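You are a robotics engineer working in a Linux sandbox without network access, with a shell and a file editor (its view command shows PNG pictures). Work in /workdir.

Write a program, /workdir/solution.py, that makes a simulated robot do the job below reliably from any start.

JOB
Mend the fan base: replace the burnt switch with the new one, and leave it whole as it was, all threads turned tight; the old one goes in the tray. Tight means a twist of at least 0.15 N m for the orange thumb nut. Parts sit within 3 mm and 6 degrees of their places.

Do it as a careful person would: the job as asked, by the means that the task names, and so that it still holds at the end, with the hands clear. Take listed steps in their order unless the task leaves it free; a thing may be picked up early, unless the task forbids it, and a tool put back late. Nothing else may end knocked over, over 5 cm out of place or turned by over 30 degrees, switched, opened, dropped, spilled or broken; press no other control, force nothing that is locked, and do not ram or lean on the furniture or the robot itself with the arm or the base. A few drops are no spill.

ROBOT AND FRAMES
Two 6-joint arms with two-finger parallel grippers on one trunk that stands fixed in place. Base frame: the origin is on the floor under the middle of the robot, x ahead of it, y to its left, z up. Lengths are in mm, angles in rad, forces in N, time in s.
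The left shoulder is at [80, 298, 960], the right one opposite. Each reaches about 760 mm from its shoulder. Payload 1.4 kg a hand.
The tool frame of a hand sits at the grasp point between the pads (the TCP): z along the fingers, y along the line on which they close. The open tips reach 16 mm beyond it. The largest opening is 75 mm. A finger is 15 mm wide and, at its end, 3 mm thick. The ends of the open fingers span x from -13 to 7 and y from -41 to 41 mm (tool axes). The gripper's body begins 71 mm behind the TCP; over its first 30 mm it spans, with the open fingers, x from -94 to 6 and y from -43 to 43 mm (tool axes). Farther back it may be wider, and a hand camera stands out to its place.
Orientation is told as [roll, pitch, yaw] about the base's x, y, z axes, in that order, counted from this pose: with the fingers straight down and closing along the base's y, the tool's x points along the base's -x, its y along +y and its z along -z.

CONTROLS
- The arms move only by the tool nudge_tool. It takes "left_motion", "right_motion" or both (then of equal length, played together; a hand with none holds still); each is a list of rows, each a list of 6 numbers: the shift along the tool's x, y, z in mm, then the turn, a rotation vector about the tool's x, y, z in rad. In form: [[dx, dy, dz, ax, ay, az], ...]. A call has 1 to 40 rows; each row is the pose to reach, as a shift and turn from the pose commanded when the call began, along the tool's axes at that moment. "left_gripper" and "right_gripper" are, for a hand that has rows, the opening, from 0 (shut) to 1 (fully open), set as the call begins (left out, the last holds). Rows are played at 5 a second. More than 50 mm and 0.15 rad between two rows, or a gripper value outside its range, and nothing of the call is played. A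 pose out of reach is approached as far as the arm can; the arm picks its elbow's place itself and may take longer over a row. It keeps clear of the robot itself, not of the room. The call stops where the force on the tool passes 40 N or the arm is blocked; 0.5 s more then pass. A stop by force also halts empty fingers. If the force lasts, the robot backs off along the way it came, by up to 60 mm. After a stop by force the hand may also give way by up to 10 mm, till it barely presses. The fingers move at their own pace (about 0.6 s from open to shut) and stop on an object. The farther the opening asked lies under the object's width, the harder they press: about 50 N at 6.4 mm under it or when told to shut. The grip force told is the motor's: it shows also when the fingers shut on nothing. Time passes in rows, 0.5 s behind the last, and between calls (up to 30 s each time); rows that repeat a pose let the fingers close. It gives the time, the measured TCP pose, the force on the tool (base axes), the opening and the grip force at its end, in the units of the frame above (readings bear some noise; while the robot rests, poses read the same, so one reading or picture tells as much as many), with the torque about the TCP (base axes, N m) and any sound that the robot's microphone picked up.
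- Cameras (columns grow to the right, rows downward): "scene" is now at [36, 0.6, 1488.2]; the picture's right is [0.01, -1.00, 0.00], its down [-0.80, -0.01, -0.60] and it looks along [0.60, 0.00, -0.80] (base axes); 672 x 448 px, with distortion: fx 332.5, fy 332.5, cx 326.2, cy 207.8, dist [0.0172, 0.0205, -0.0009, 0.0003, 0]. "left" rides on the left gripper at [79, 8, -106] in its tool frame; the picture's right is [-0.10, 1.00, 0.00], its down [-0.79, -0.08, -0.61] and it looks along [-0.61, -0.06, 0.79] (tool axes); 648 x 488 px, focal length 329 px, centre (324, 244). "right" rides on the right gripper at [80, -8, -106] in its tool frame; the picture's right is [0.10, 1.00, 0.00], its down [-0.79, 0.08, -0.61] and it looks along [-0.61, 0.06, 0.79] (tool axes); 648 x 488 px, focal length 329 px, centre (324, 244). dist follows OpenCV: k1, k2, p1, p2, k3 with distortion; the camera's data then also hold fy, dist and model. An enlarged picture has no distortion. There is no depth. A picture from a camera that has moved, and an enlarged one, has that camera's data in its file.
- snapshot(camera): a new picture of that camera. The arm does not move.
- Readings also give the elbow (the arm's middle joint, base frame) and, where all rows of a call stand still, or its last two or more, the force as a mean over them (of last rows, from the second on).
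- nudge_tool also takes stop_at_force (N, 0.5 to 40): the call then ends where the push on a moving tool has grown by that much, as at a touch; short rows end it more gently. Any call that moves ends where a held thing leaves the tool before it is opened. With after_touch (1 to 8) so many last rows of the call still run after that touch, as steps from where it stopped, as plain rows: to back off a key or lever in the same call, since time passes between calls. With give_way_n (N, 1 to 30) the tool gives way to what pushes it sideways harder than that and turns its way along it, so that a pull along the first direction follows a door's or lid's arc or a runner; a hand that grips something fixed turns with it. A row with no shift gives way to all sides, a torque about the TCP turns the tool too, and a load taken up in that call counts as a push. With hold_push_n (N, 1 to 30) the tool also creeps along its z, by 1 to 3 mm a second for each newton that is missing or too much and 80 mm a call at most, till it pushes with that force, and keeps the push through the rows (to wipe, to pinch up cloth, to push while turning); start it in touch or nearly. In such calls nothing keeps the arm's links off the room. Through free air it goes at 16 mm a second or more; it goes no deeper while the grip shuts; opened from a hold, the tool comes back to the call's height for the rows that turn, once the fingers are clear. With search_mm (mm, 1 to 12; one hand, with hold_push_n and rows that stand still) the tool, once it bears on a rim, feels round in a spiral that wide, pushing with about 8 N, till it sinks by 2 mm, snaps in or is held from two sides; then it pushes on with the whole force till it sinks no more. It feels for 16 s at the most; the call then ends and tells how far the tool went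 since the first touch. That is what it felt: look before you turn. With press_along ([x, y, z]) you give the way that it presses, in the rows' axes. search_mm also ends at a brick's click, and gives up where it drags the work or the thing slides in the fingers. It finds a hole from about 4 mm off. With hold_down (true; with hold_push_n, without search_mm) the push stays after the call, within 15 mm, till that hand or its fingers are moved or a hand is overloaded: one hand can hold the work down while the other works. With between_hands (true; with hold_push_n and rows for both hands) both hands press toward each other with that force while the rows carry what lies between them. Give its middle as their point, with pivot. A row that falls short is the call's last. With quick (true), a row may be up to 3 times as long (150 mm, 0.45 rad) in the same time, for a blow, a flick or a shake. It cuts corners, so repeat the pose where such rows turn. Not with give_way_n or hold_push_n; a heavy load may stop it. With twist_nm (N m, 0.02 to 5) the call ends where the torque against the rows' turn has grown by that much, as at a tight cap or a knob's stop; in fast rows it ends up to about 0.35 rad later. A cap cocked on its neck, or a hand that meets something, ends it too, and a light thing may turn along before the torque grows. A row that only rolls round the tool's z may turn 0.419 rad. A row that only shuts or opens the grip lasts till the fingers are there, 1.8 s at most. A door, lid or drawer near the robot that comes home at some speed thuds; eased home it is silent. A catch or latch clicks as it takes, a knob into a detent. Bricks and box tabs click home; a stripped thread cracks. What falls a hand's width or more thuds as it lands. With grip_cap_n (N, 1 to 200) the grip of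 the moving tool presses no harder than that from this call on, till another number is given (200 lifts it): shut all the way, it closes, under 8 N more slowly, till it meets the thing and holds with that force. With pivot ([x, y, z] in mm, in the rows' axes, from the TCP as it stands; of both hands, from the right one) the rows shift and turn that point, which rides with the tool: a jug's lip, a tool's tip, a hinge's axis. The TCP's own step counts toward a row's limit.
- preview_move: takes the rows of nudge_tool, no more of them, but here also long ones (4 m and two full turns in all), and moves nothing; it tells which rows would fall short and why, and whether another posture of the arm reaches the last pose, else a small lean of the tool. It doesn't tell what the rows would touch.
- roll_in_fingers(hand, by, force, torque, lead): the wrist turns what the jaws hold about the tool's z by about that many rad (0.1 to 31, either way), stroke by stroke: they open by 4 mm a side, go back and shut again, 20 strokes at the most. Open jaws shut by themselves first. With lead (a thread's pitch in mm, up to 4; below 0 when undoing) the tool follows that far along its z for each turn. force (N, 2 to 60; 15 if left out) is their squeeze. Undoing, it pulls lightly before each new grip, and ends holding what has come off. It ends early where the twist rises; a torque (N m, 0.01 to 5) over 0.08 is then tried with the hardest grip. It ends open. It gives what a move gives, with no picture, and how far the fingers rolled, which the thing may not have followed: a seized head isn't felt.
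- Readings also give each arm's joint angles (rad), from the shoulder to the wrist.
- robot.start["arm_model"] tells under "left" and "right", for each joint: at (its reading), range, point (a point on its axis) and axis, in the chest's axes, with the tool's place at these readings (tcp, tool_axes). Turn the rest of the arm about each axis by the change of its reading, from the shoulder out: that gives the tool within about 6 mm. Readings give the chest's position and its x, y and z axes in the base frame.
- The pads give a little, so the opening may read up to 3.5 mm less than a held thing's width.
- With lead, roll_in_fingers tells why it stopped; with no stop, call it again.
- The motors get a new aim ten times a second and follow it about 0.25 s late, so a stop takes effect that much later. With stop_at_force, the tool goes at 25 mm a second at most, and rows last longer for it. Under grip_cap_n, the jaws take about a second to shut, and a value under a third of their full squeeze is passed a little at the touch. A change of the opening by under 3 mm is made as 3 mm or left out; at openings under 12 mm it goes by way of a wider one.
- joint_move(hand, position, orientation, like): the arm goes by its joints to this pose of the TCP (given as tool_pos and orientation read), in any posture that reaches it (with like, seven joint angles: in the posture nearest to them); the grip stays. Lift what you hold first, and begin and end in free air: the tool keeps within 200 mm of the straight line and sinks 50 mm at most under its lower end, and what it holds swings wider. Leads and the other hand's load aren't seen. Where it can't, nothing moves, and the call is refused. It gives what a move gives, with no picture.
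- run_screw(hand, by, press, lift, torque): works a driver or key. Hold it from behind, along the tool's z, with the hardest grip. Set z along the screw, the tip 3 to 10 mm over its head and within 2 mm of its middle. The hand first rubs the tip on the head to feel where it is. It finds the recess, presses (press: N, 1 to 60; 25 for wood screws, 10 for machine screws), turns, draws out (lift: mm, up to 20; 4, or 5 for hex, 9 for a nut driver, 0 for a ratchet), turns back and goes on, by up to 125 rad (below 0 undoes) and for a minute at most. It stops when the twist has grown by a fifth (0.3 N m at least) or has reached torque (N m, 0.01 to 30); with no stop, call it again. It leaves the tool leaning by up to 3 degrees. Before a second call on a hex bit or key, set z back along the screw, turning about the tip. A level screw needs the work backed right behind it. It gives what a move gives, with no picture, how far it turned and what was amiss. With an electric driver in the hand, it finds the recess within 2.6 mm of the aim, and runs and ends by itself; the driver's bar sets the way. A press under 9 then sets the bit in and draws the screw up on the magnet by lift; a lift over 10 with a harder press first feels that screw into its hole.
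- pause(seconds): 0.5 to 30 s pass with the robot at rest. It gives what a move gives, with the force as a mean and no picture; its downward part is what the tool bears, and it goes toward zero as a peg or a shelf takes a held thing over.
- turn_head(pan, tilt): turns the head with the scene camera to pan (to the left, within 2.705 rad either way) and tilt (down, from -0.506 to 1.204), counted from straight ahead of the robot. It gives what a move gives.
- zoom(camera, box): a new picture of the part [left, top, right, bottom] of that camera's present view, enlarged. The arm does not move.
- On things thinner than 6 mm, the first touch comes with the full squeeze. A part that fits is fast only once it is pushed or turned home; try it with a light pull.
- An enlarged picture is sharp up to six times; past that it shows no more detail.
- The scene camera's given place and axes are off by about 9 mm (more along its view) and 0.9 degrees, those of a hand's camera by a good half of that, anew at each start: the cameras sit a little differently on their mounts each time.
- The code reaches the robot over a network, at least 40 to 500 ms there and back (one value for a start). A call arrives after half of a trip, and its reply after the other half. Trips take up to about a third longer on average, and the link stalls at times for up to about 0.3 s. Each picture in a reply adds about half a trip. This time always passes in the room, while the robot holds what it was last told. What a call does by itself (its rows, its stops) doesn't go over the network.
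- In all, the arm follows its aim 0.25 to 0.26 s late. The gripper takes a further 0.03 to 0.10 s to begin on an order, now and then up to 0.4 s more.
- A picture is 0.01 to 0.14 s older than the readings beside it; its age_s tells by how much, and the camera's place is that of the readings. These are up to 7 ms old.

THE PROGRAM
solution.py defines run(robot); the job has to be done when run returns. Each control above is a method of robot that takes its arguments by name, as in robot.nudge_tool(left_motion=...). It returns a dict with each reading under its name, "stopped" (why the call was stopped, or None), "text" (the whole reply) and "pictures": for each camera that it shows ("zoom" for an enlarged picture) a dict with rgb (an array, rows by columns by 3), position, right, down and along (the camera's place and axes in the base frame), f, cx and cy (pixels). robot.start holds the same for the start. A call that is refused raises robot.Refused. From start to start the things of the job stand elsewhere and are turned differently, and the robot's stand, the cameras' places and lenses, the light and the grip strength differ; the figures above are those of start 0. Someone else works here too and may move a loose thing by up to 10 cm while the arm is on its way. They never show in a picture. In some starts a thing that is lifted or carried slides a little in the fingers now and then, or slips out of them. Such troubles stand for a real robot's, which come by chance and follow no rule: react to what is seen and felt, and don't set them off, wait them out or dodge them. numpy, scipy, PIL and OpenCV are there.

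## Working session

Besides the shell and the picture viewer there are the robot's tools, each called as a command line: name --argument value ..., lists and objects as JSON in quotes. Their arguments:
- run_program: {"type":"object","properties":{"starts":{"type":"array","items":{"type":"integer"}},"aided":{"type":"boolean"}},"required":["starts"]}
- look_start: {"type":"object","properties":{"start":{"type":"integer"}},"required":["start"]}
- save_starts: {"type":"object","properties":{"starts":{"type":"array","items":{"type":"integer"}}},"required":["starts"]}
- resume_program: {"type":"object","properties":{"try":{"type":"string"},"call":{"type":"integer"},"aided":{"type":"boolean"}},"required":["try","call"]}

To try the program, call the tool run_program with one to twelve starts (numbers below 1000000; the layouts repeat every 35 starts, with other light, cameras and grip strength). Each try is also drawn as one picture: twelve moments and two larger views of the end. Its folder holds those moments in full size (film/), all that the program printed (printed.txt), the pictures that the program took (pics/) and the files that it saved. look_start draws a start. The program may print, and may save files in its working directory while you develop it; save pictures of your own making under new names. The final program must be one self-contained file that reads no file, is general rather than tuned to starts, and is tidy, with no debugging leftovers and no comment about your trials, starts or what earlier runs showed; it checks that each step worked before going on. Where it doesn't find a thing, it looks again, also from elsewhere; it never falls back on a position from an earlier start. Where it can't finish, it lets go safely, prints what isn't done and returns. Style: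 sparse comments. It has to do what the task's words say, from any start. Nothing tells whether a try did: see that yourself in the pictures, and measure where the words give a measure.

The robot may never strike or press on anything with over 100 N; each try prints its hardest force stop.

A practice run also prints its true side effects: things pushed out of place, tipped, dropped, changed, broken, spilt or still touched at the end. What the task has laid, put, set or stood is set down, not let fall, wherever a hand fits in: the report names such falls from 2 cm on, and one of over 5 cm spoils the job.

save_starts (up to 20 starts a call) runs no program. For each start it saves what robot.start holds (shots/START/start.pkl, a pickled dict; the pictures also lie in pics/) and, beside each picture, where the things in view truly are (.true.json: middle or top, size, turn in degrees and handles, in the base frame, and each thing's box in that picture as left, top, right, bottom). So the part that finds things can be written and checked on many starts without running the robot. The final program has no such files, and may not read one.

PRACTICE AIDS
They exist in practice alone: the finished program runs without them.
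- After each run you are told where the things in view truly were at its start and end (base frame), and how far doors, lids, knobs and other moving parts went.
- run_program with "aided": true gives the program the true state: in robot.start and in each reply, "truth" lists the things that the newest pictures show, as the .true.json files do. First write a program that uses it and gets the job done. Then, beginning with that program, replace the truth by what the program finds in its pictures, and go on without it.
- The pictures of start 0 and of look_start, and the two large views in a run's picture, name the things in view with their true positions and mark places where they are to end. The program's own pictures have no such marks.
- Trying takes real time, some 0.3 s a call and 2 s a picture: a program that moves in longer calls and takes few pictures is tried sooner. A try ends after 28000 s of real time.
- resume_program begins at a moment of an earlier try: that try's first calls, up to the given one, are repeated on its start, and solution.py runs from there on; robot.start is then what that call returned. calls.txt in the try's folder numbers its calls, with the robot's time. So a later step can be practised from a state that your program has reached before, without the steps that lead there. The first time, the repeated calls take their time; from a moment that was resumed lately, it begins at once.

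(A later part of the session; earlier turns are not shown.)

```bash
cd /workdir; cat src/f_arm.py
```

```text
# ---------------------------------------------------------------- one arm

STIFFNESS = 2.4
MOST_TRIM = np.array([12, 12, 12, .06, .06, .06])


def convincing(fit):
    return fit.count > 24 and fit.share > (0.4 if fit.count > 40 else 0.75)


class Arm:
    """Moves an arm by true poses. Its readings are off by joint angles and a shift, which pictures keep track of."""

    def __init__(self, robot, hand):
        self.robot, self.hand = robot, hand
        self.mount = TOLD_MOUNT[hand]
        self.error = np.zeros(9)
        self.doubt = np.diag(np.square([.02, .02, .02, .04, .04, .04, 8, 8, 11]))
        self.fixed_at = None
        self.trim = np.zeros(6)
        self.heard = ''
        self.resting = False
        self.frame, self.aim, self.shunned = None, None, []
        self.take(robot.start)
        self.cmd = self.reading

    def take(self, reply):
        h = self.hand
        self.reply = reply
        self.reading = pose(Rotation.from_euler('xyz', reply[h + '_orientation']).as_matrix() @ FINGERS_DOWN, reply[h + '_tool_pos'])
        self.width = reply[h + '_width']
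        self.force = np.array(reply.get(h + '_mean force', reply[h + '_wrist_force']), float)
        self.torque = np.array(reply[h + '_ft_torque'], float)
        self.heard += reply.get('heard') or ''

    def true_of(self, reading):
        return shift(*self.error[6:]) @ forward(self.hand, solve_arm(self.hand, reading) + self.error[:6])

    def joints_for(self, T, least_bend=0.):
        return solve_arm(self.hand, shift(*-self.error[6:]) @ T, least_bend) - self.error[:6]

    def pose_at(self, q):
        return shift(*self.error[6:]) @ forward(self.hand, q + self.error[:6])

    def reading_for(self, T):
        return forward(self.hand, self.joints_for(T))

    @property
    def pose(self):
        return self.true_of(self.reading)

    def spare(self, T):
        """The least travel that any joint has left at a pose; negative out of reach."""
        q = self.joints_for(T)
        return np.minimum(q - Q_LOW, Q_HIGH - q).min(-1)

    def rows(self, commands):
        return {self.hand + '_motion': [untwist(inv(self.cmd) @ P).tolist() for P in commands]}

    def resync(self):
        """After a stop, the commanded pose is not quite the one that is read: makes it so."""
        h, reply, self.cmd = self.hand, self.reply, self.reading
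        try:
            self.take(self.robot.joint_move(hand=h, position=reply[h + '_tool_pos'], orientation=reply[h + '_orientation'],
                                            like=reply[h + '_joint angles']))
        except self.robot.Refused as refusal:
            trace('refused', refusal)  # DEV
            pass

    def send(self, commands, grip=None, **options):
        """Plays the commands; gives True if a twist stop that was asked for ended them."""
        if grip is not None:
            options[self.hand + '_gripper'] = float(np.clip(grip / 75, 0, 1))
        self.resting = False
        for i in range(0, len(commands), 40):
            part = [eased(self.hand, P) for P in commands[i:i + 40]]
            reply = self.robot.nudge_tool(**self.rows(part), **options)
            self.take(reply)
            short = any(float(mm) > 2 for mm in re.findall(r'short by ([\d.]+) mm', reply['text']))
            self.cmd = part[-1]
            trace('send', self, len(part), grip, options)  # DEV
            if reply['stopped'] or short:
                self.resync()
                if 'twist_nm' in options and any(word in (reply['stopped'] or '') for word in ('twist', 'torque')):
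                    return True
                self.trim = np.zeros(6)
                raise Trouble(f"the {self.hand} arm: {reply['stopped'] or 'out of reach'}")
        return False

    def follow(self, poses, grip=None, wait=0, rest=0, step=25., turn=0.12, **options):
        """Goes through true poses on straight lines, after wait rows and before rest rows of standing still."""
        commands, last = [self.cmd] * wait, self.cmd
        for T in poses:
            R = self.reading_for(T)
            commands += between(last, pose(rot(self.trim[3:]) @ R[:3, :3], R[:3, 3] + self.trim[:3]), step, turn)
            last = commands[-1]
        return self.send(commands + [last] * rest, grip, **options)

    def shut(self, force):
        self.send([self.cmd] * 2, 0, grip_cap_n=force)

    def open(self, width):
        self.send([self.cmd] * 2, width)

    def miss(self, T):
        now = self.pose
        return np.r_[T[:3, 3] - now[:3, 3], rotvec(T[:3, :3] @ now[:3, :3].T)]

    def steer(self, T, gains):
        self.trim = np.clip(self.trim + np.multiply(gains, self.miss(T)), -MOST_TRIM, MOST_TRIM)

    def settle(self, T, near=0.7, top=9.):
        """Comes down to a pose in steps, so that the joints' friction acts one way, and steers by the readings."""
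        for limit in (2 * near, np.inf):
            for k, height in enumerate([*np.linspace(top, 0, max(4, int(top / 6))), 0, 0]):
                self.follow([raised(T, height)], rest=int(k == 0))
                miss = self.miss(T)
                if self.force[2] > 9 and -5 < miss[2] < -1 and np.linalg.norm(miss[:2]) < 2.5:
                    # Something bears the hand just short of the pose.
                    self.trim[2] += self.force[2] / STIFFNESS
                    self.follow([raised(T, height)])
                    return
                if self.force[2] > 16:
                    raise Trouble(f'the {self.hand} hand has met something on its way down')
                off, askew = np.abs(miss[:3]).max(), np.linalg.norm(miss[3:]) > DEG
                if height == 0 and off < near and not askew:
                    return
                self.steer(raised(T, height), 0.7 * np.array([1, 1, k > 0 and (height > 0 or miss[2] < 0)] + [askew] * 3))
            if off < limit:
                return
            top = 9.

    def sink(self, T, depth, push, step=2.):
        """Goes down from T in steps until the upward force reaches push or something snaps; gives the pose then aimed at."""
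        for down in np.arange(step, depth + step, step):
            height = self.pose[2, 3]
            self.follow([raised(T, -down)])
            if self.force[2] > push or 'snap' in self.heard:
                break
            if self.pose[2, 3] < height - step / 3:
                self.steer(T, [0.5, 0.5, 0, 0, 0, 0])
        return raised(T, -down)

    def feel_in(self):
        """Feels round under a light push until what is held drops over the peg that it bears on."""
        self.take(self.robot.nudge_tool(**self.rows([self.cmd] * 4), hold_push_n=6, search_mm=4, press_along=(-self.pose[2, :3]).tolist()))
        trace('felt', self.reply.get(f'the {self.hand} tool went since the first touch'), self.reply['stopped'])  # DEV
        self.resync()
        self.aim = self.pose

    def pull(self, force):
        """Draws upward with no more than that force; gives whether the hand came up."""
        command, height = self.cmd, self.pose[2, 3]
        for up in np.arange(5, 24 + force / 1.5, 3):
            self.send([raised(command, up)])
            if self.force[2] < -force:
                break
            if self.pose[2, 3] > height + 6 and self.force[2] > -8:
                return True
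        self.send([command])
        return False

    def relax(self):
        """Gives way until hardly any force is left."""
        for _ in range(4):
            self.send([shift(*np.clip(self.force / STIFFNESS, -15, 15)) @ self.cmd])
            if np.linalg.norm(self.force) < 4.5:
                return

    def picture(self, box=None):
        if box is None:
            view = View(self.robot.snapshot(camera=self.hand)['pictures'][self.hand], self.frame)
        else:
            view = View(self.robot.zoom(camera=self.hand, box=box)['pictures']['zoom'], self.frame)
        self.reading = view.reading = view.told @ inv(TOLD_MOUNT[self.hand])
        view.cam = self.pose @ self.mount
        view.hand = placed(hand_solids(self.width), inv(self.mount))
        return view

    def close_up(self, P, margin):
        """An enlarged picture of some points in the room."""
        frame = copy.copy(self.frame)
        frame.cam = self.pose @ self.mount
        return self.picture(frame.box(P, margin))

    def calibrate(self, view):
        self.frame = view
        for _ in range(3):
            mount, share = find_mount(view, self.hand, self.width)
            trace('mount', self, mount, share)  # DEV
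            if share > 0.5:
                self.mount = mount
                return True
            view = self.picture()
        return False

    def amend(self, by):
        """Takes in that the hand is truly that far from where it was thought to be."""
        self.error[6:] += by
        self.doubt[6:, 6:] += np.outer(by, by)

    def sight(self, view, shape, place, blockers, loose=np.zeros((6, 6)), good=convincing):
        """Corrects the arm's error by a thing in the view, whose place is known but for the covariance loose.

        Gives where the thing then is, or None if it is not seen."""
        doubt = self.doubt.copy()
        if self.fixed_at is not None:
            d, a = gap(self.fixed_at, view.reading)
            doubt += np.diag(np.square([.003] * 6 + [0.7] * 3)) * (0.2 + min(d / 100 + a, 3.))
        tool = self.true_of(view.reading)
        q = solve_arm(self.hand, view.reading) + self.error[:6]
        J = -adjoint(inv(place) @ tool) @ np.c_[jacobian(self.hand, q), np.r_[tool[:3, :3].T, np.zeros((3, 3))]]
        own, back = J @ doubt @ J.T, inv(tool @ self.mount)
        fit = track(view, shape, back @ place, own + loose, placed(blockers, back))
        trace('sight', self, view, fit, back @ place, shape)  # DEV
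        if not good(fit):
            return None
        place = place @ twist(loose @ np.linalg.solve(own + loose, untwist(inv(back @ place) @ fit.T)))
        for _ in range(3):
            seen = self.true_of(view.reading) @ self.mount @ fit.T
            self.error += doubt @ J.T @ np.linalg.solve(own, untwist(inv(place) @ seen))
        noise = np.linalg.inv(fit.info + 1e-9 * np.eye(6)) + loose + 1e-3 * own
        self.doubt = np.linalg.inv(np.linalg.inv(doubt) + J.T @ np.linalg.solve(noise, J))
        self.fixed_at = view.reading
        view.cam = self.true_of(view.reading) @ self.mount
        return place
```

```bash
cd /workdir; cat src/g_room.py
```

```text
# ---------------------------------------------------------------- what is where

CELL = 2.
MAP_X, MAP_Y = np.arange(60, 860, CELL), np.arange(-820, 820, CELL)


def cells(P):
    """The map's cells under some points."""
    i, j = np.round((P[..., 0] - MAP_X[0]) / CELL).astype(int), np.round((P[..., 1] - MAP_Y[0]) / CELL).astype(int)
    return np.clip(i, 0, len(MAP_X) - 1), np.clip(j, 0, len(MAP_Y) - 1)


def footprint(solids):
    mask = np.zeros((len(MAP_X), len(MAP_Y)), np.uint8)
    for s in solids:
        cv2.fillConvexPoly(mask, cv2.convexHull(np.column_stack(cells(s.corners)[::-1]).astype(np.int32)), 1)
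    return mask > 0


def blobs(mask, least=4):
    """The middles and areas of a mask's patches, the largest first."""
    _, _, stats, middles = cv2.connectedComponentsWithStats(mask.astype(np.uint8))
    return sorted([(m, s[4]) for m, s in zip(middles[1:], stats[1:]) if s[4] >= least], key=lambda b: -b[1])


def patches(mask, least, thinnest=4):
    """The separate parts of a mask on the map that have at least that area."""
    labels, _ = ndimage.label(ndimage.binary_opening(mask, iterations=thinnest) if thinnest else mask)
    return [labels == k for k in np.flatnonzero(np.bincount(labels.ravel()) * CELL ** 2 >= least) if k]


def slab(P, height):
    """An upright solid over level points."""
    corners = cv2.approxPolyDP(cv2.convexHull(P[:, :2].astype(np.float32)), 2, True)[:, 0]
    return Solid([(x, y, P[0, 2] + z) for x, y in corners for z in (0, height)])


class Terrain:
    """The height of the table and of what stands on it."""

    def __init__(self, table, solids):
        self.widened = {}
        self.heights = np.full((len(MAP_X), len(MAP_Y)), table, np.float32)
        for s in solids:
            i, j = np.nonzero(footprint([s]))
            roof = s.planes[s.planes[:, 2] > 0.1]
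            z = (-(np.c_[MAP_X[i], MAP_Y[j]] @ roof[:, :2].T + roof[:, 3]) / roof[:, 2]).min(1)
            self.heights[i, j] = np.maximum(self.heights[i, j], np.minimum(z, s.corners[:, 2].max()))

    def above(self, P, margin):
        """How high points are over all that is within the margin sideways."""
        if margin not in self.widened:
            disc = cv2.getStructuringElement(cv2.MORPH_ELLIPSE, (2 * round(margin / CELL) + 1,) * 2)
            self.widened[margin] = cv2.dilate(self.heights, disc)
        return P[..., 2] - self.widened[margin][cells(P)]

    def gaps(self, poses, skin, margin):
        """The same for the lowest point of a skin, at each of many poses."""
        chunks = np.array_split(poses, 1 + len(poses) * len(skin) // 500000)
        return np.concatenate([self.above(skin @ T[:, :3, :3].transpose(0, 2, 1) + T[:, None, :3, 3], margin).min(1) for T in chunks])


class Room:
    """Keeps track of the things, by the head's camera and the hands'."""

    def __init__(self, robot):
        self.robot = robot
        self.arms = [Arm(robot, hand) for hand in SIDE]
        self.head = np.eye(4)
        self.frame = None
        self.table = shoulder('left')[2]
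        self.bare = self.top = np.zeros((len(MAP_X), len(MAP_Y)), bool)
        self.base, self.tray = Thing('fan base', housing_shape()), Thing('tray', tray_shape())
        self.leaflet = Thing('leaflet', leaflet_shape())
        self.clutter = []
        self.nuts = [Nut('near thumb nut'), Nut('far thumb nut')]
        self.cover, self.battery = make_cover(), make_battery()
        self.burnt = make_switch('burnt switch', switch_shape('dark', 'dark', 'dark'), 'dark')
        self.new = make_switch('new switch', switch_shape('blue', 'grey', 'red'), 'blue')
        self.new.seated, self.new.lost = False, True

    @property
    def parts(self):
        return self.nuts + [self.cover, self.battery, self.burnt, self.new]

    def standing(self, but=()):
        """The things whose places are known and that no hand holds."""
        loose = [p for p in self.parts if p.arm is None and not p.lost]
        return [t for t in [self.base, self.tray, self.leaflet] + self.clutter + loose if t not in but]

    def solids(self, but=()):
        return [s for thing in self.standing(but) for s in thing.solids]

    def trunk(self):
        """The robot's fixed parts, which the room's frame misses by as much as it misses the arms."""
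        errors = [arm.error[6:] for arm in self.arms if arm.fixed_at is not None]
        return placed(TRUNK, shift(*0.7 * np.mean(errors or [np.zeros(3)], 0)))

    def terrain(self, but=()):
        lining = [] if self.base.pose is None else placed(LINING, self.base.pose)
        return Terrain(self.table, self.solids(but) + self.trunk() + lining)

    def blockers(self, thing=None):
        """What may hide a thing."""
        held = [s for p in self.parts if p.arm and p is not thing for s in placed(p.shape.solids, p.arm.pose @ p.in_hand)]
        return self.solids([thing]) + held

    def robot_solids(self):
        return TRUNK[:1] + TRUNK[2:] + [s for arm in self.arms for s in arm_solids(arm.hand, arm.pose)]

    def support(self, eye, ray, height, solids):
        """The first point on a ray that is no higher than height over the table or anything on it."""
        reach = min([s.entry(eye, ray[None], height)[0] for s in solids] + [(self.table + height - eye[2]) / min(ray[2], -1e-3)])
        return eye + reach * ray

    # ------------------------------------------------------------ the head's camera

    def scene(self, around=None, margin=20):
        if around is None:
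            view = self.frame = View(self.robot.snapshot(camera='scene')['pictures']['scene'])
        else:
            view = View(self.robot.zoom(camera='scene', box=self.frame.box(around, margin))['pictures']['zoom'], self.frame)
        view.cam = view.told @ self.head
        return view

    def face(self, point):
        eye = self.frame.cam[:3, 3]
        down = np.arctan2(eye[2] - point[2], np.hypot(*point[:2]) - np.hypot(*eye[:2]))
        self.robot.turn_head(pan=float(np.arctan2(point[1], point[0])), tilt=float(np.clip(down - 0.1, 0.5, 1.1)))
        return self.scene()

    def set_base(self, T):
        self.base.pose, self.table = T, T[2, 3]
        for nut, (x, y) in zip(self.nuts, STUDS):
            nut.home = T @ shift(x, y, 80)
        self.cover.home = T @ shift(z=80)
        self.battery.home = T @ shift(z=63)
        self.burnt.home = self.new.home = T @ SOCKET
        for part in self.parts:
            if part.seated:
                part.pose = part.home

    def base_in(self, view, sigmas):
        """The base's fit in a picture of the head's camera, which may be off by the sigmas."""
        T, back = inv(view.cam) @ self.base.pose, inv(view.cam)
        spread = spread_about(inv(T), sigmas) + np.diag(np.square([2, 2, 2, 1e-3, 1e-3, sigmas[3]]))
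        return track(view, self.base.shape, T, spread, placed(self.blockers(self.base) + self.robot_solids(), back))

    def spot_base(self, view):
        """Looks for the base by its two thumb nuts."""
        best = (60, None)
        orange = [uv for uv, _ in blobs(view.tint('orange') > 0, 12)[:6]]
        across = np.subtract(STUDS[1], STUDS[0])
        for first, second in itertools.permutations(orange, 2):
            eye = view.cam[:3, 3]
            a, b = view.on_plane([first, second], eye[2] - 1) - eye
            depth = np.linalg.norm(across) / np.linalg.norm(b - a)
            yaw = np.arctan2(*(b - a)[1::-1]) - np.arctan2(across[1], across[0])
            T = pose(rz(yaw), eye + depth * (a + b) / 2 - 88 * UP)
            if 400 < depth < 900 and T[:2, 0] @ T[:2, 3] > 0:
                self.set_base(T)
                fit = self.base_in(view, [3, 3, 12, .012, .012, .012])
                if fit.share > 0.45 and fit.count > best[0]:
                    best = (fit.count, levelled(view.cam @ fit.T))
        if best[1] is not None:
            self.set_base(best[1])
        return best[1] is not None

    def find_base(self):
        for pan in (None, 0., 0.6, -0.6, 1.2, -1.2):
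            if pan is not None:
                self.robot.turn_head(pan=pan, tilt=0.9)
            if not self.spot_base(self.scene()) or not self.spot_base(self.face(self.base.pose[:3, 3])):
                continue
            view = self.scene(apply(self.base.pose, self.base.shape.corners))
            fit = self.base_in(view, [4, 4, 8, .012, .012, .012])
            if fit.share > 0.45:
                view.cam = pose(swing((view.cam @ fit.T)[:3, 2], UP) @ view.cam[:3, :3], view.cam[:3, 3])
                self.head = inv(view.told) @ view.cam
                self.set_base(levelled(view.cam @ fit.T))
                return
        raise Trouble('the fan base is not to be seen')

    def shelf_in(self, view):
        """The robot's shelf, if its edge is in a hand's picture; it is too near for its known place to tell what it hides."""
        shelf = self.trunk()[0]
        front, _, top = shelf.corners.max(0)
        if view.cam[0, 3] > front + 6:
            return []
        edge, at = Edges().line(-80 * Y_AXIS, 80 * Y_AXIS, n=240), shift(front, view.cam[1, 3], top)
        moves = at @ grid_moves(np.arange(-20, 6, 0.1), turns=span(0.03, 0.006))
        tries = inv(view.cam) @ moves
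        inside = view.inside(view.project(edge.P @ tries[:, :3, :3].transpose(0, 2, 1) + tries[:, None, :3, 3])).sum(1)
        scores = score_poses(view, edge, tries, 3.) * len(edge.P) / (inside + 8)
        trace('shelf', round(float(scores.max()), 2), (moves[scores.argmax()] - at)[0, 3].round(1))  # DEV
        return [shelf.at(moves[scores.argmax()] @ inv(at))] if scores.max() > 0.15 else []

    def obstacles(self, view, thing):
        """What may hide a thing from a view, in its camera's frame."""
        return placed(self.blockers(thing) + (self.shelf_in(view) if view.hand else self.robot_solids()), inv(view.cam))

    def search_table(self, view, thing, tries, blur):
        """Finds a thing that stands upright near one of the poses, by its rim."""
        back, others = inv(view.cam), self.obstacles(view, thing)
        scores = score_poses(view, thing.shape.rim.thinned(60), back @ tries, blur)
        best, least = (0.5, None), 60 if view.hand else 20
        for _ in range(4):
            T = tries[scores.argmax()]
            fit = track(view, thing.shape, back @ T, np.diag(np.square([5, 5, 2.5, .01, .01, .04])), others)
            if fit.count > least and fit.share > best[0]:
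                best = (fit.share, levelled(view.cam @ fit.T))
            scores[np.linalg.norm(tries[:, :2, 3] - T[:2, 3], axis=1) < 15] = 0
        trace('search', thing, *best, view)  # DEV
        if best[1] is not None:
            thing.pose = raised(best[1], tries[0, 2, 3] - best[1][2, 3])
        return best[1] is not None

    def find_moved(self, view, thing):
        """Finds a large thing on the table round the place where it was."""
        height, turns = self.table - thing.shape.corners[:, 2].min(), heading(thing.pose) + np.arange(-18, 18) * 5 * DEG
        around = shift(*thing.pose[:2, 3], height) @ grid_moves(span(130, 5), span(130, 5), turns=turns)
        room_left = ndimage.distance_transform_edt(self.top & ~footprint(self.base.solids)) * CELL
        tries = around[room_left[cells(around[:, :3, 3])] > 30]
        return len(tries) > 0 and self.search_table(view, thing, tries, round(max(1.5, 2.5 * view.f / gap(view.cam, thing.pose)[0]), 1))

    def find_tray(self, view):
        for uv, _ in blobs(view.tint('red') > 0, 100)[:3]:
            at = view.on_plane(uv, self.table + 15) - 15 * UP
            tries = shift(*at) @ grid_moves(span(48, 4), span(48, 4), turns=np.arange(0, np.pi, 5 * DEG))
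            if np.linalg.norm(at[:2]) < 900 and self.search_table(view, self.tray, tries, 1.5):
                return True
        return False

    def find_leaflet(self, view):
        tries = self.base.pose @ grid_moves(np.arange(180, 420, 7), span(240, 7), turns=span(0.45, 0.03))
        if not self.search_table(view, self.leaflet, tries, 1.5):
            self.leaflet.pose = None
            self.add_clutter(block(60, 350, 0, 265, (230, 0)).at(self.base.pose))

    def add_clutter(self, solid):
        self.clutter.append(Thing('obstacle', Shape([(solid, None)], 9), np.eye(4)))

    def map_table(self, view):
        """Marks where the bare table is seen, and takes other patches on it for low obstacles."""
        P = np.dstack(np.meshgrid(MAP_X, MAP_Y, [self.table], indexing='ij')).reshape(len(MAP_X), -1, 3)
        uv = view.pixel(P).astype(np.float32)
        hidden = view.mask(self.solids([self.new]) + self.robot_solids(), 2).astype(np.uint8)
        seen = view.inside(uv) & (cv2.remap(hidden, uv, None, cv2.INTER_NEAREST) == 0)
        r, g, b = (cv2.remap(np.ascontiguousarray(c), uv, None, cv2.INTER_LINEAR) for c in view.channels)
        around = seen & (np.linalg.norm(P - self.base.pose[:3, 3], axis=2) < 260)
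        warm, green, light = (x - np.median(x[around]) for x in (ratio(r, b), ratio(g, r), np.log(g + 5)))
        bare = seen & (np.abs(warm) < 0.07) & (np.abs(green) < 0.05) & (np.abs(light) < 0.65)
        bare = np.any([patch for patch in patches(bare, 800) if (around & patch).sum() > 200], 0)
        self.top = footprint([slab(P[bare], 1)])
        self.bare = ndimage.binary_fill_holes(bare)
        for hole in patches(self.bare & ~bare, 2200, 0):
            self.bare &= ~hole
        wood = seen & (warm > 0.14) & (light > -0.8) & (green < 0) & ndimage.binary_dilation(self.top, iterations=4)
        for patch in patches(wood, 400, 2):
            if patch.sum() * CELL ** 2 < 12000:
                self.add_clutter(slab(view.on_plane(view.pixel(P[patch]), self.table + 5) - 5 * UP, 11.5))
        for patch in patches(seen & (green > 0.1) & ~self.top, 8000):
            self.add_clutter(slab(P[patch], 100))

    def survey(self):
        self.find_base()
        self.clutter = []
        view = self.scene()
        self.find_leaflet(view)
        if not self.find_tray(view):
            sides = (self.face(apply(self.base.pose, [0, y, 0])) for y in (-400, 400))
            if not any(self.find_tray(side) for side in sides):
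                raise Trouble('the tray is not to be seen')
            view = self.face(self.base.middle)
        self.map_table(view)

    # ------------------------------------------------------------ loose parts

    def hints(self, view, part):
        """Points where a part may lie, by patches of its colour that nothing known accounts for."""
        others = self.solids([part])
        alike = [s for t in self.standing([part]) for s, c in zip(t.solids, t.shape.colours) if c == part.colour or t is self.leaflet]
        robot = self.robot_solids() if not view.hand else self.shelf_in(view) + placed(view.hand, view.cam)
        mask = (view.tint(part.colour) > 0) & ~view.mask(alike + robot, 1 if part.colour != 'dark' else 3)
        uv = np.dstack(np.meshgrid(np.arange(view.w), np.arange(view.h)))
        mask &= (self.top | footprint(others))[cells(view.on_plane(uv, self.table + 10))] | view.mask(self.base.solids)
        if part.colour == 'dark':
            mask = ndimage.binary_opening(mask, iterations=1 if part.small else 2)
        found = []
        for middle, area in blobs(mask)[:40]:
            at = self.support(view.cam[:3, 3], view.cam[:3, :3] @ view.rays(middle), 8 if part.small else 15, others)
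            size = area * (apply(inv(view.cam), at)[2] / view.f / part.shape.radius) ** 2
            if 0.08 < size < 6:
                away = 0 if part.pose is None else np.linalg.norm((at - part.middle)[:2])
                found.append((abs(np.log(size / 1.3)) + away / 100, at))
        return [at for _, at in sorted(found, key=lambda pair: pair[0])]

    def places(self, part):
        """Points where a part could lie, the nearest to its last place first."""
        P = np.dstack(np.meshgrid(MAP_X[::10], MAP_Y[::10], [0.], indexing='ij')).reshape(-1, 3)
        terrain = self.terrain([part])
        P[:, 2] = -terrain.above(P, 0) + 8
        P = P[self.top[cells(P)] & (P[:, 2] < self.table + 50) & (terrain.above(P, 6) > -6)]
        last = self.base.middle if part.pose is None else part.middle
        return P[np.argsort(np.linalg.norm((P - last)[:, :2], axis=1))]

    def unseen(self, view, part, P):
        """Those of some points that a picture does not show well."""
        Pc = apply(inv(view.cam), P)
        near = (Pc[:, 2] < 400) & view.inside(view.project(Pc), 50) if view.hand else True
        return P[~(near & view.shows(Pc, self.obstacles(view, part)))]

    def recognise(self, view, part, at):
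        """The pose of a part that lies about at a point, whichever way up; None if it is not there."""
        back, shape, others = inv(view.cam), part.shape, self.obstacles(view, part)
        sigmas = [1.5, 1.5, 5, .15, .15, .12] if part.small else [5, 5, 20, .12, .12, .08]
        found = []
        for _ in range(2):
            for attitudes in part.attitudes:
                tries = [back @ pose(R, at - R @ shape.middle) for R in attitudes]
                for T in likely_poses(view, shape, tries, others, 2 if part.small else 4):
                    middle = apply(T, shape.middle)
                    fit = track(view, shape, T, spread_about(inv(T) @ pose(swing(UP, unit(middle)), middle), sigmas), others)
                    found.append((likeness(view, shape, fit.T, others), fit))
            like, fit = max(found, key=lambda pair: pair[0] + 0.9 * pair[1].share)
            at = apply(view.cam @ fit.T, shape.middle)
            if fit.share > 0.75 or like < 0.15:
                break
        whole = not part.small or view.inside(view.project(apply(fit.T, shape.corners)), -3).all()
        sure = whole and fit.count > (20 if part.small else 60) and fit.share > (0.5 if part in self.nuts or not part.small else 0.4)
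        if not sure or like < (0.25 if part.colour == 'dark' else 0.45 if fit.share < 0.7 else 0.2):
            trace('recognise', part, view, 0, None, like, fit.share)  # DEV
            return None
        T = view.cam @ part.right_way(view, fit.T, others)
        trace('recognise', part, view, 0, T, like, fit.share)  # DEV
        return T if part.pose is None else part.nearest_twin(T, part.pose)

    def borne(self, part, T, eye):
        """A pose seen from a point, moved along the line of sight to the table or a nut's stud if that is near."""
        middle, level = apply(T, part.shape.middle), self.lying(part, T, slack=12)
        ray = unit(middle - eye)
        if level is not None:
            along = (apply(level, part.shape.middle) - middle)[2] / ray[2]
        else:
            off = (part.home[:3, 3] - middle)[:2]
            along = off @ ray[:2] / (ray[:2] @ ray[:2] + 0.03) * (part in self.nuts and np.linalg.norm(off) < 9)
        return shift(*np.clip(along, -15, 15) * ray) @ T

    def note_seat(self, part):
        """Notes whether a part is in its seat, or a nut on its stud, by where it was seen."""
        if part in self.nuts:
            off = part.middle - apply(part.home, part.shape.middle)
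            part.seated = np.linalg.norm(off[:2]) < 4.5 and -4 < off[2] < 11 and abs(part.pose[2, 2]) > np.cos(25 * DEG)
            part.turns = np.clip(off[2] / PITCH, 0, THREAD)
        else:
            off = untwist(inv(part.home) @ part.nearest_twin(part.pose, part.home))
            # The housing's rim makes a seated cover look larger, and so nearer.
            high = 5 if part is self.cover else 2.5
            part.seated = np.linalg.norm(off[:2]) < 2.5 and abs(off[2]) < high and np.linalg.norm(off[3:]) < 4 * DEG
        if part.seated:
            part.pose = part.home

    def out_of_the_way(self, part):
        taken = self.base.solids + [s for other in self.parts if other is not part for s in other.reserved]
        return not (footprint(part.solids) & footprint(taken)).any()

    def in_tray(self, part):
        """Whether a part lies in the tray."""
        return part.arm is None and not part.lost and (np.abs(apply(inv(self.tray.pose), part.middle)) < (52, 38, 26)).all()

    def lying(self, part, T, within=10 * DEG, slack=9.):
        """The pose at rest on the table that is close to T, if there is one."""
        middle = apply(T, part.shape.middle)
        for rest in part.rests:
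            own = -rest[2, :3]
            if part.twins > 2 and abs(own[2]) < 0.5:
                own = -unit(T[2, :3] * [1, 1, 1e-6])
            down, height = T[:3, :3] @ own, apply(rest, part.shape.middle)[2]
            if -down[2] > np.cos(within) and abs(middle[2] - self.table - height) < slack:
                R = swing(down, -UP) @ T[:3, :3]
                return pose(R, np.r_[middle[:2], self.table + height] - R @ part.shape.middle)
        return None
```

```bash
cd /workdir; cat src/h_plan.py
```

```text
# ---------------------------------------------------------------- planning

ALL_ROUND = grid_moves(turns=np.arange(24) * 15 * DEG)
STOPOVER = 2.5
# For tight spots: the cost of a grip that is off the middle, shallower, rolled, begun with less opening, or askew.
GRIP_CHANGES = [(abs(x) + 0.4 * z + abs(roll) / 0.1 + narrower / 6 + abs(askew) / 0.1, x,
                 shift(z=12 - z) @ pose(rz(askew) @ rx(roll)) @ shift(z=-12), narrower, askew)
                for (narrower, askew), x, z, roll in itertools.product([(0, 0), (6, 0), (0, 0.35), (0, -0.35)],
                                                                       (0, 1, -1, 2, -2), (0, 2.5), (0, 0.14, -0.14))]


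def guard_cost(readings, skin):
    """The robot keeps its hands off its own shelf, going by its readings; the shelf may also hide what they hold."""
    cost, near = np.zeros(len(readings)), readings[:, 0, 3] < SHELF.corners[:, 0].max() + 150
    P = skin @ readings[near, :3, :3].transpose(0, 2, 1) + readings[near, None, :3, 3]
    apart = (np.abs(P - SHELF.middle) - np.ptp(SHELF.corners, axis=0) / 2).max(2).min(1)
    cost[near] = np.where(apart < 3, np.inf, 5 * np.exp(-np.maximum(apart, 0) / 8))
    eye, tip = (readings @ [*point, 1] for point in ([80, 0, -106], [8, 0, 12]))
    crossing = eye + (tip - eye) * (SHELF.corners[:, 2].max() - eye[:, 2:3]) / (tip - eye)[:, 2:3]
    return cost + 1.5 * (near & (crossing[:, 0] < SHELF.corners[:, 0].max() + 5) & (tip[:, 2] < SHELF.corners[:, 2].max()))


def ease(arm, terrain, tools, width, lift):
    """The cost of each tool pose; infinite where the arm cannot come down to it from lift above."""
    cost = np.full(len(tools), np.inf)
    high = raised(tools, lift)
    spare = np.minimum(arm.spare(tools), np.maximum(arm.spare(high), arm.spare(leaned(arm.hand, high, 3 * DEG))))
    k = np.flatnonzero(spare > 0)
    if len(k) == 0:
        return cost
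    skin, q = hand_skin(arm.hand, width), arm.joints_for(tools[k])
    tips, body = skin[skin[:, 2] > -12], skin[skin[:, 2] <= -12]
    readings, (_, hinge, wrist) = arm_points(arm.hand, q)
    cost[k] = np.exp(-spare[k] / 0.09) + 1.5 * np.exp((Q_LOW[2] - q[:, 2]) / 0.1) + guard_cost(readings, skin)
    cost[k[np.minimum(terrain.above(wrist, 44), terrain.above(hinge, 44)) < 48]] = np.inf
    for points, margin, least, price in ((tips, 2, 0.5, np.inf), (body, 0, 0, np.inf), (body, 2, 2, 3), (tips, 6, 0.5, 0.5)):
        k = np.flatnonzero(np.isfinite(cost))
        cost[k[terrain.gaps(tools[k], points, margin) < least]] += price
    for margin, weight in ((6, 1.), (14, 0.5)):
        cost[k] += weight * np.exp(-np.maximum(terrain.gaps(tools[k], body, margin), -4) / 7)
    for T in arm.shunned:
        like = np.einsum('nij,ij->n', tools[:, :3, :3], T[:3, :3]) > 1 + 2 * np.cos(12 * DEG)
        cost += 1.5 * (like & (np.linalg.norm(tools[:, :3, 3] - T[:3, 3], axis=1) < 40))
    return cost


def leaning(tools):
    return np.arccos(np.clip(-tools[..., 2, 2], -1, 1))


def route(arm, terrain, goal, skin):
    """Tool poses that lead to the goal, as low as they can and clear of everything."""
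    start = arm.pose
    first, last = arm.joints_for(start), arm.joints_for(goal)
    count = int(2 + max(gap(start, goal)[0] / 18, np.abs(last - first).max() / 0.09))
    t = np.linspace(0, 1, count)[:, None]
    swept = arm.pose_at(first + t * (last - first))
    line = start[:3, 3] + t * (goal[:3, 3] - start[:3, 3])
    aside = np.cross(UP, line[-1] - line[0])
    best = (np.inf, None)
    for places in [swept[:, :3, 3]] + [line + bulge * np.sin(np.pi * t) * aside for bulge in (0, .2, -.2, .4, -.4)]:
        path = swept.copy()
        path[:, :3, 3] = places
        for _ in range(2):
            lowest = path[:, 2, 3] + np.maximum(22 - terrain.gaps(path, skin, 20), 0)
            path[:, 2, 3] = np.minimum(np.maximum.accumulate(lowest), np.maximum.accumulate(lowest[::-1])[::-1])
            q = np.clip(arm.joints_for(path, 0.4), Q_LOW - 0.05, Q_HIGH + 0.05)
            path = arm.pose_at(q)
        steps = np.linalg.norm(np.diff(np.r_[line[:1], path[:, :3, 3], line[-1:]], axis=0), axis=1)
        room = terrain.gaps(path, skin, 10).min()
        cost = steps.sum() + 3 * path[:, 2, 3].mean() + 40 * max(15 - room, 0) + 2 * (steps[0] + steps[-1])
        smooth = (np.abs(np.diff(q, axis=0)).max(1) < 0.25 + steps[1:-1] / 200).all()
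        if room > 3 and smooth and cost < best[0]:
            best = (cost, path)
    if best[1] is None:
        arm.shunned.append(goal)
        raise Trouble(f'the {arm.hand} hand finds no free way')
    return list(best[1])


def vantage(room, arm, point, distance, but=()):
    """A tool pose from which the hand's camera looks at a point from about that far."""
    toward = np.arctan2(*(point - shoulder(arm.hand))[1::-1])
    tries, costs = [], []
    for turn, lean, far in itertools.product(span(1.5, 0.25), np.arange(-0.5, 0.7, 0.1), (1, 1.25, 1.5, 1.8, 2.2)):
        R = tool_axes(toward + turn, lean)
        tries.append(pose(R, point - R @ (arm.mount[:3, 3] + far * distance * unit([-0.4, 0, 0.92]))))
        costs.append(far + 0.1 * abs(turn) + 0.3 * abs(lean))
    tries, terrain = np.array(tries), room.terrain()
    costs += ease(arm, terrain, tries, 75, 0) + 9 * (terrain.gaps(tries, hand_skin(arm.hand, 75), 20) < 25)
    solids = room.solids(but) + room.trunk()[:1]
    for k in np.argsort(costs)[:(costs < 9).sum()]:
        if not any(s.hides(apply(tries[k], arm.mount[:3, 3]), point[None] + 6 * UP)[0] for s in solids):
            return tries[k], costs[k]
    return None, np.inf


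class Goal:
    """Poses at which a part may end, with their costs; suits tells which tool poses may leave it there."""

    def __init__(self, poses, costs=0., fine=False, suits=None):
        self.poses, self.costs, self.fine, self.suits = np.array(poses), np.zeros(len(poses)) + costs, fine, suits


def free_places(room, part, rests, wish, count):
    """Poses on the bare table, at the spots that cost least by their room and by wish, and those costs."""
    taken = room.solids([part]) + [s for other in room.parts if other is not part for s in other.reserved]
    room_left = ndimage.distance_transform_edt(room.bare & ~footprint(taken)) * CELL
    spots = np.dstack(np.meshgrid(MAP_X[::8], MAP_Y[::8], [room.table], indexing='ij')).reshape(-1, 3)
    inner = np.ptp(part.shape.corners[:, :2], axis=0).min() / 2
    free = room_left[cells(spots)] - inner
    reach = np.min([np.abs(np.linalg.norm((spots - shoulder(hand))[:, :2], axis=1) - 370) for hand in SIDE], 0)
    brink = ndimage.distance_transform_edt(room.top)[cells(spots)] * CELL - min(inner, 30)
    costs = wish(spots) + np.exp(-free / 30) + 2.5 * np.exp(-brink / 35) + (reach / (220 if part.small else 110)) ** 2
    costs[free < 12] = np.inf
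    chosen = []
    for k in np.argsort(costs)[:np.isfinite(costs).sum()]:
        if len(chosen) < count and all(np.linalg.norm(spots[k] - spots[other]) > 40 for other in chosen):
            chosen.append(k)
    poses, prices = [], []
    for rest in rests:
        rest = shift(*-apply(rest, part.shape.middle)[:2]) @ rest
        for k, T in itertools.product(chosen, ALL_ROUND @ rest):
            T = shift(*spots[k]) @ T
            if room_left[cells(apply(T, part.skin))].min() > 8:
                poses.append(T)
                prices.append(costs[k])
    return np.reshape(poses, (-1, 4, 4)), np.array(prices)


class Plan:
    """The cheapest way to get a part to its goal, putting it down in between for another grip or hand if need be."""

    def __init__(self, room, part, goal, but=()):
        self.room, self.arms, self.part, self.goal = room, room.arms, part, goal
        self.terrain = room.terrain([part, *but])
        self.usable = np.where(part.usable, 0, np.inf)
        self.held = (self.costs(goal.poses, goal.fine, goal.suits) + goal.costs[:, None, None]).min(0, initial=np.inf) + self.usable
        self.stops = None

    def add_stops(self):
        """Works out the cost of going on from each stopover, and lowers that of holding the part by each grip."""
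        if self.stops is not None:
            return
        part, ends = self.part, (self.part.middle, self.goal.poses[self.goal.costs.argmin(), :3, 3])
        self.stops, prices = free_places(self.room, part, part.rests[:3], lambda P: sum(np.linalg.norm(P - e, axis=1) for e in ends) / 900, 36)
        self.slack = np.array([part.slack_at(T) for T in self.stops])
        take = self.costs(self.stops)
        rings = take.reshape(len(take), len(self.arms), -1, part.ring)
        give = np.min([np.roll(rings, k, 3).reshape(take.shape) + self.tilting(k * part.step, 0)[:, None, None] for k in range(-2, 3)], 0)
        for _ in range(3):
            self.onward = STOPOVER + prices + (take + self.held).min((1, 2))
            self.held = np.minimum(self.held, (give + self.onward[:, None, None]).min(0, initial=np.inf) + self.usable)

    def tilting(self, angle, more):
        return np.where(abs(angle) <= self.slack + more, 0.4 * (angle / self.slack) ** 2, np.inf)

    def price(self, arm, tools, opening, fine, suits):
        """The cost of holding the part with the tool at each pose."""
        cost = np.full(len(tools), np.inf)
        k = (np.abs(tools[:, 2, 1]) < 0.45) & (tools[:, 2, 2] < -0.45)
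        if suits is not None:
            k[k] = suits(arm, tools[k])
        cost[k] = ease(arm, self.terrain, tools[k], opening, self.part.lift if fine else 40)
        return cost + (3 if fine else 0.5) * leaning(tools) ** 2 + 3 * tools[:, 2, 1] ** 2

    def costs(self, poses, fine=False, suits=None, change=np.eye(4), narrower=0):
        """By pose, arm and grip."""
        part = self.part
        costs = np.empty((len(poses), len(self.arms), len(part.grips)))
        for (a, arm), width in itertools.product(enumerate(self.arms), set(part.widths)):
            k = part.widths == width
            tools = (poses[:, None] @ (part.grips[k] @ change)).reshape(-1, 4, 4)
            costs[:, a, k] = self.price(arm, tools, part.opening(width) - narrower, fine, suits).reshape(len(poses), k.sum())
        return costs + (part.widths != part.widths[0]) * (3 if fine else 0.1)

    def grip(self):
        """The arm, the grip, its width and the opening with which to take the part from where it lies, if there are any."""
        part = self.part
        take = self.costs(part.pose[None], part.seated)[0]
        if not (take + self.held).min() < (take + self.usable).min() + self.held.min() + STOPOVER:
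            self.add_stops()
        best = (np.inf, None)
        for penalty, aside, change, narrower, askew in GRIP_CHANGES[:1 if part.seated else None]:
            if penalty + self.held.min() < best[0] and (part.twins == 1 or not askew):
                change = shift(aside * (3 if part.small else 15)) @ change
                costs = self.costs(part.pose[None], part.seated, None, change, narrower)[0] + self.held + penalty
                a, g = np.unravel_index(costs.argmin(), costs.shape)
                if costs[a, g] < best[0]:
                    grip = part.grips[g] @ change
                    width = np.ptp(part.shape.corners @ grip[:3, 1]) - 1 if askew else part.widths[g]
                    best = (costs[a, g], self.arms[a], grip, width, part.opening(part.widths[g]) - narrower)
        if best[1] is not None: trace('plan', self, *best)  # DEV
        return None if best[1] is None else best[1:]

    def leaving(self, tools, fine=False, suits=None):
        """The cost of letting go at each tool pose; a part that has slid up in the fingers may end just short of the table."""
        arm, opening = self.part.arm, self.part.opening(self.part.width)
        costs = self.price(arm, tools, opening, fine, suits)
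        return costs if fine else np.minimum(costs, self.price(arm, raised(tools, 4), opening, fine, suits) + 1.5)

    def place(self):
        """Where to put the part that a hand holds, and whether that is the goal."""
        part, goal = self.part, self.goal
        grip = inv(part.in_hand)
        ends = self.leaving(goal.poses @ grip, goal.fine, goal.suits) + goal.costs
        best = (ends.min(), goal.poses[ends.argmin()], True)
        if best[0] < self.held.min() + STOPOVER:
            return best[1:]
        self.add_stops()
        for angle in span(2 * part.step, part.step / 2):
            point = shift(*apply(part.in_hand, part.shape.middle))
            tools = self.stops @ grip @ point @ pose(ry(angle)) @ inv(point)
            costs = self.leaving(tools) + self.tilting(angle, 2 * DEG) + self.onward
            if costs.min(initial=np.inf) < best[0]:
                best = (costs.min(), tools[costs.argmin()] @ part.in_hand, False)
        if not np.isfinite(best[0]):
            raise Trouble(f'there is no place for the {part.name}')
        return best[1:]


def parking(room, part):
    """Places on the table for a part that is taken off the base."""
    def wish(P):
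        crowd = sum(np.exp(-(np.linalg.norm(P - t.middle, axis=1) - part.shape.radius) / 70) for t in (room.new, room.tray) if t.pose is not None)
        return np.linalg.norm(P - part.home[:3, 3], axis=1) / 250 + 2 * crowd

    poses, costs = free_places(room, part, part.rests[:1], wish, 40)
    if len(poses) == 0:
        raise Trouble(f'there is no room for the {part.name}')
    return Goal(poses, costs)


def tray_floor(room, part):
    spots = room.tray.pose @ grid_moves((0, -22, 22), zs=[4])
    rests = [shift(*-apply(rest, part.shape.middle)[:2]) @ rest for rest in part.rests]
    return Goal([S @ T @ rest for S in spots for T in ALL_ROUND for rest in rests], np.repeat([0, 0.5, 0.5], len(ALL_ROUND) * len(rests)))


def in_seat(room, part):
    return Goal([part.home], fine=True)


def stroke_for(room, nut):
    """The arm that turns a nut best, and the tool poses of its anticlockwise stroke."""
    terrain, step = room.terrain([nut]), 8 * DEG
    best = (np.inf, None, None)
    for arm, g in itertools.product(room.arms, range(-8, 7)):
        tools = nut.home @ grid_moves(turns=np.arange(90) * step) @ nut.grips[g % nut.ring]
        costs = ease(arm, terrain, tools, nut.opening(nut.widths[0]), 18) / 2 + 2 * leaning(tools) ** 2
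        for i, n in itertools.product(range(45), range(5, 26)):
            cost = costs[i:i + n].max() + 2 / ((n - 1) * step)
            if cost < best[0]:
                best = (cost, arm, tools[i:i + n])
    if best[1] is None:
        raise Trouble(f'no hand can turn the {nut.name}')
    return best[1:]


def sweep(stroke):
    """The anticlockwise turns that a stroke makes."""
    return (len(stroke) - 1) * heading(stroke[1] @ inv(stroke[0])) / (2 * np.pi)


def about(nut, angles):
    """The motions that turn things about a nut's stud."""
    return nut.home @ grid_moves(turns=angles) @ inv(nut.home)


def on_stud(room, nut):
    """The nut on its stud, held so that the hand can go on clockwise."""
    terrain = room.terrain([nut])

    def suits(arm, tools):
        return np.all([ease(arm, terrain, M @ tools, nut.opening(nut.widths[0]), 18) < 4 for M in about(nut, [-24 * DEG, -48 * DEG])], 0)

    return Goal(nut.home @ grid_moves(turns=np.arange(45) * 8 * DEG), suits=suits)
```

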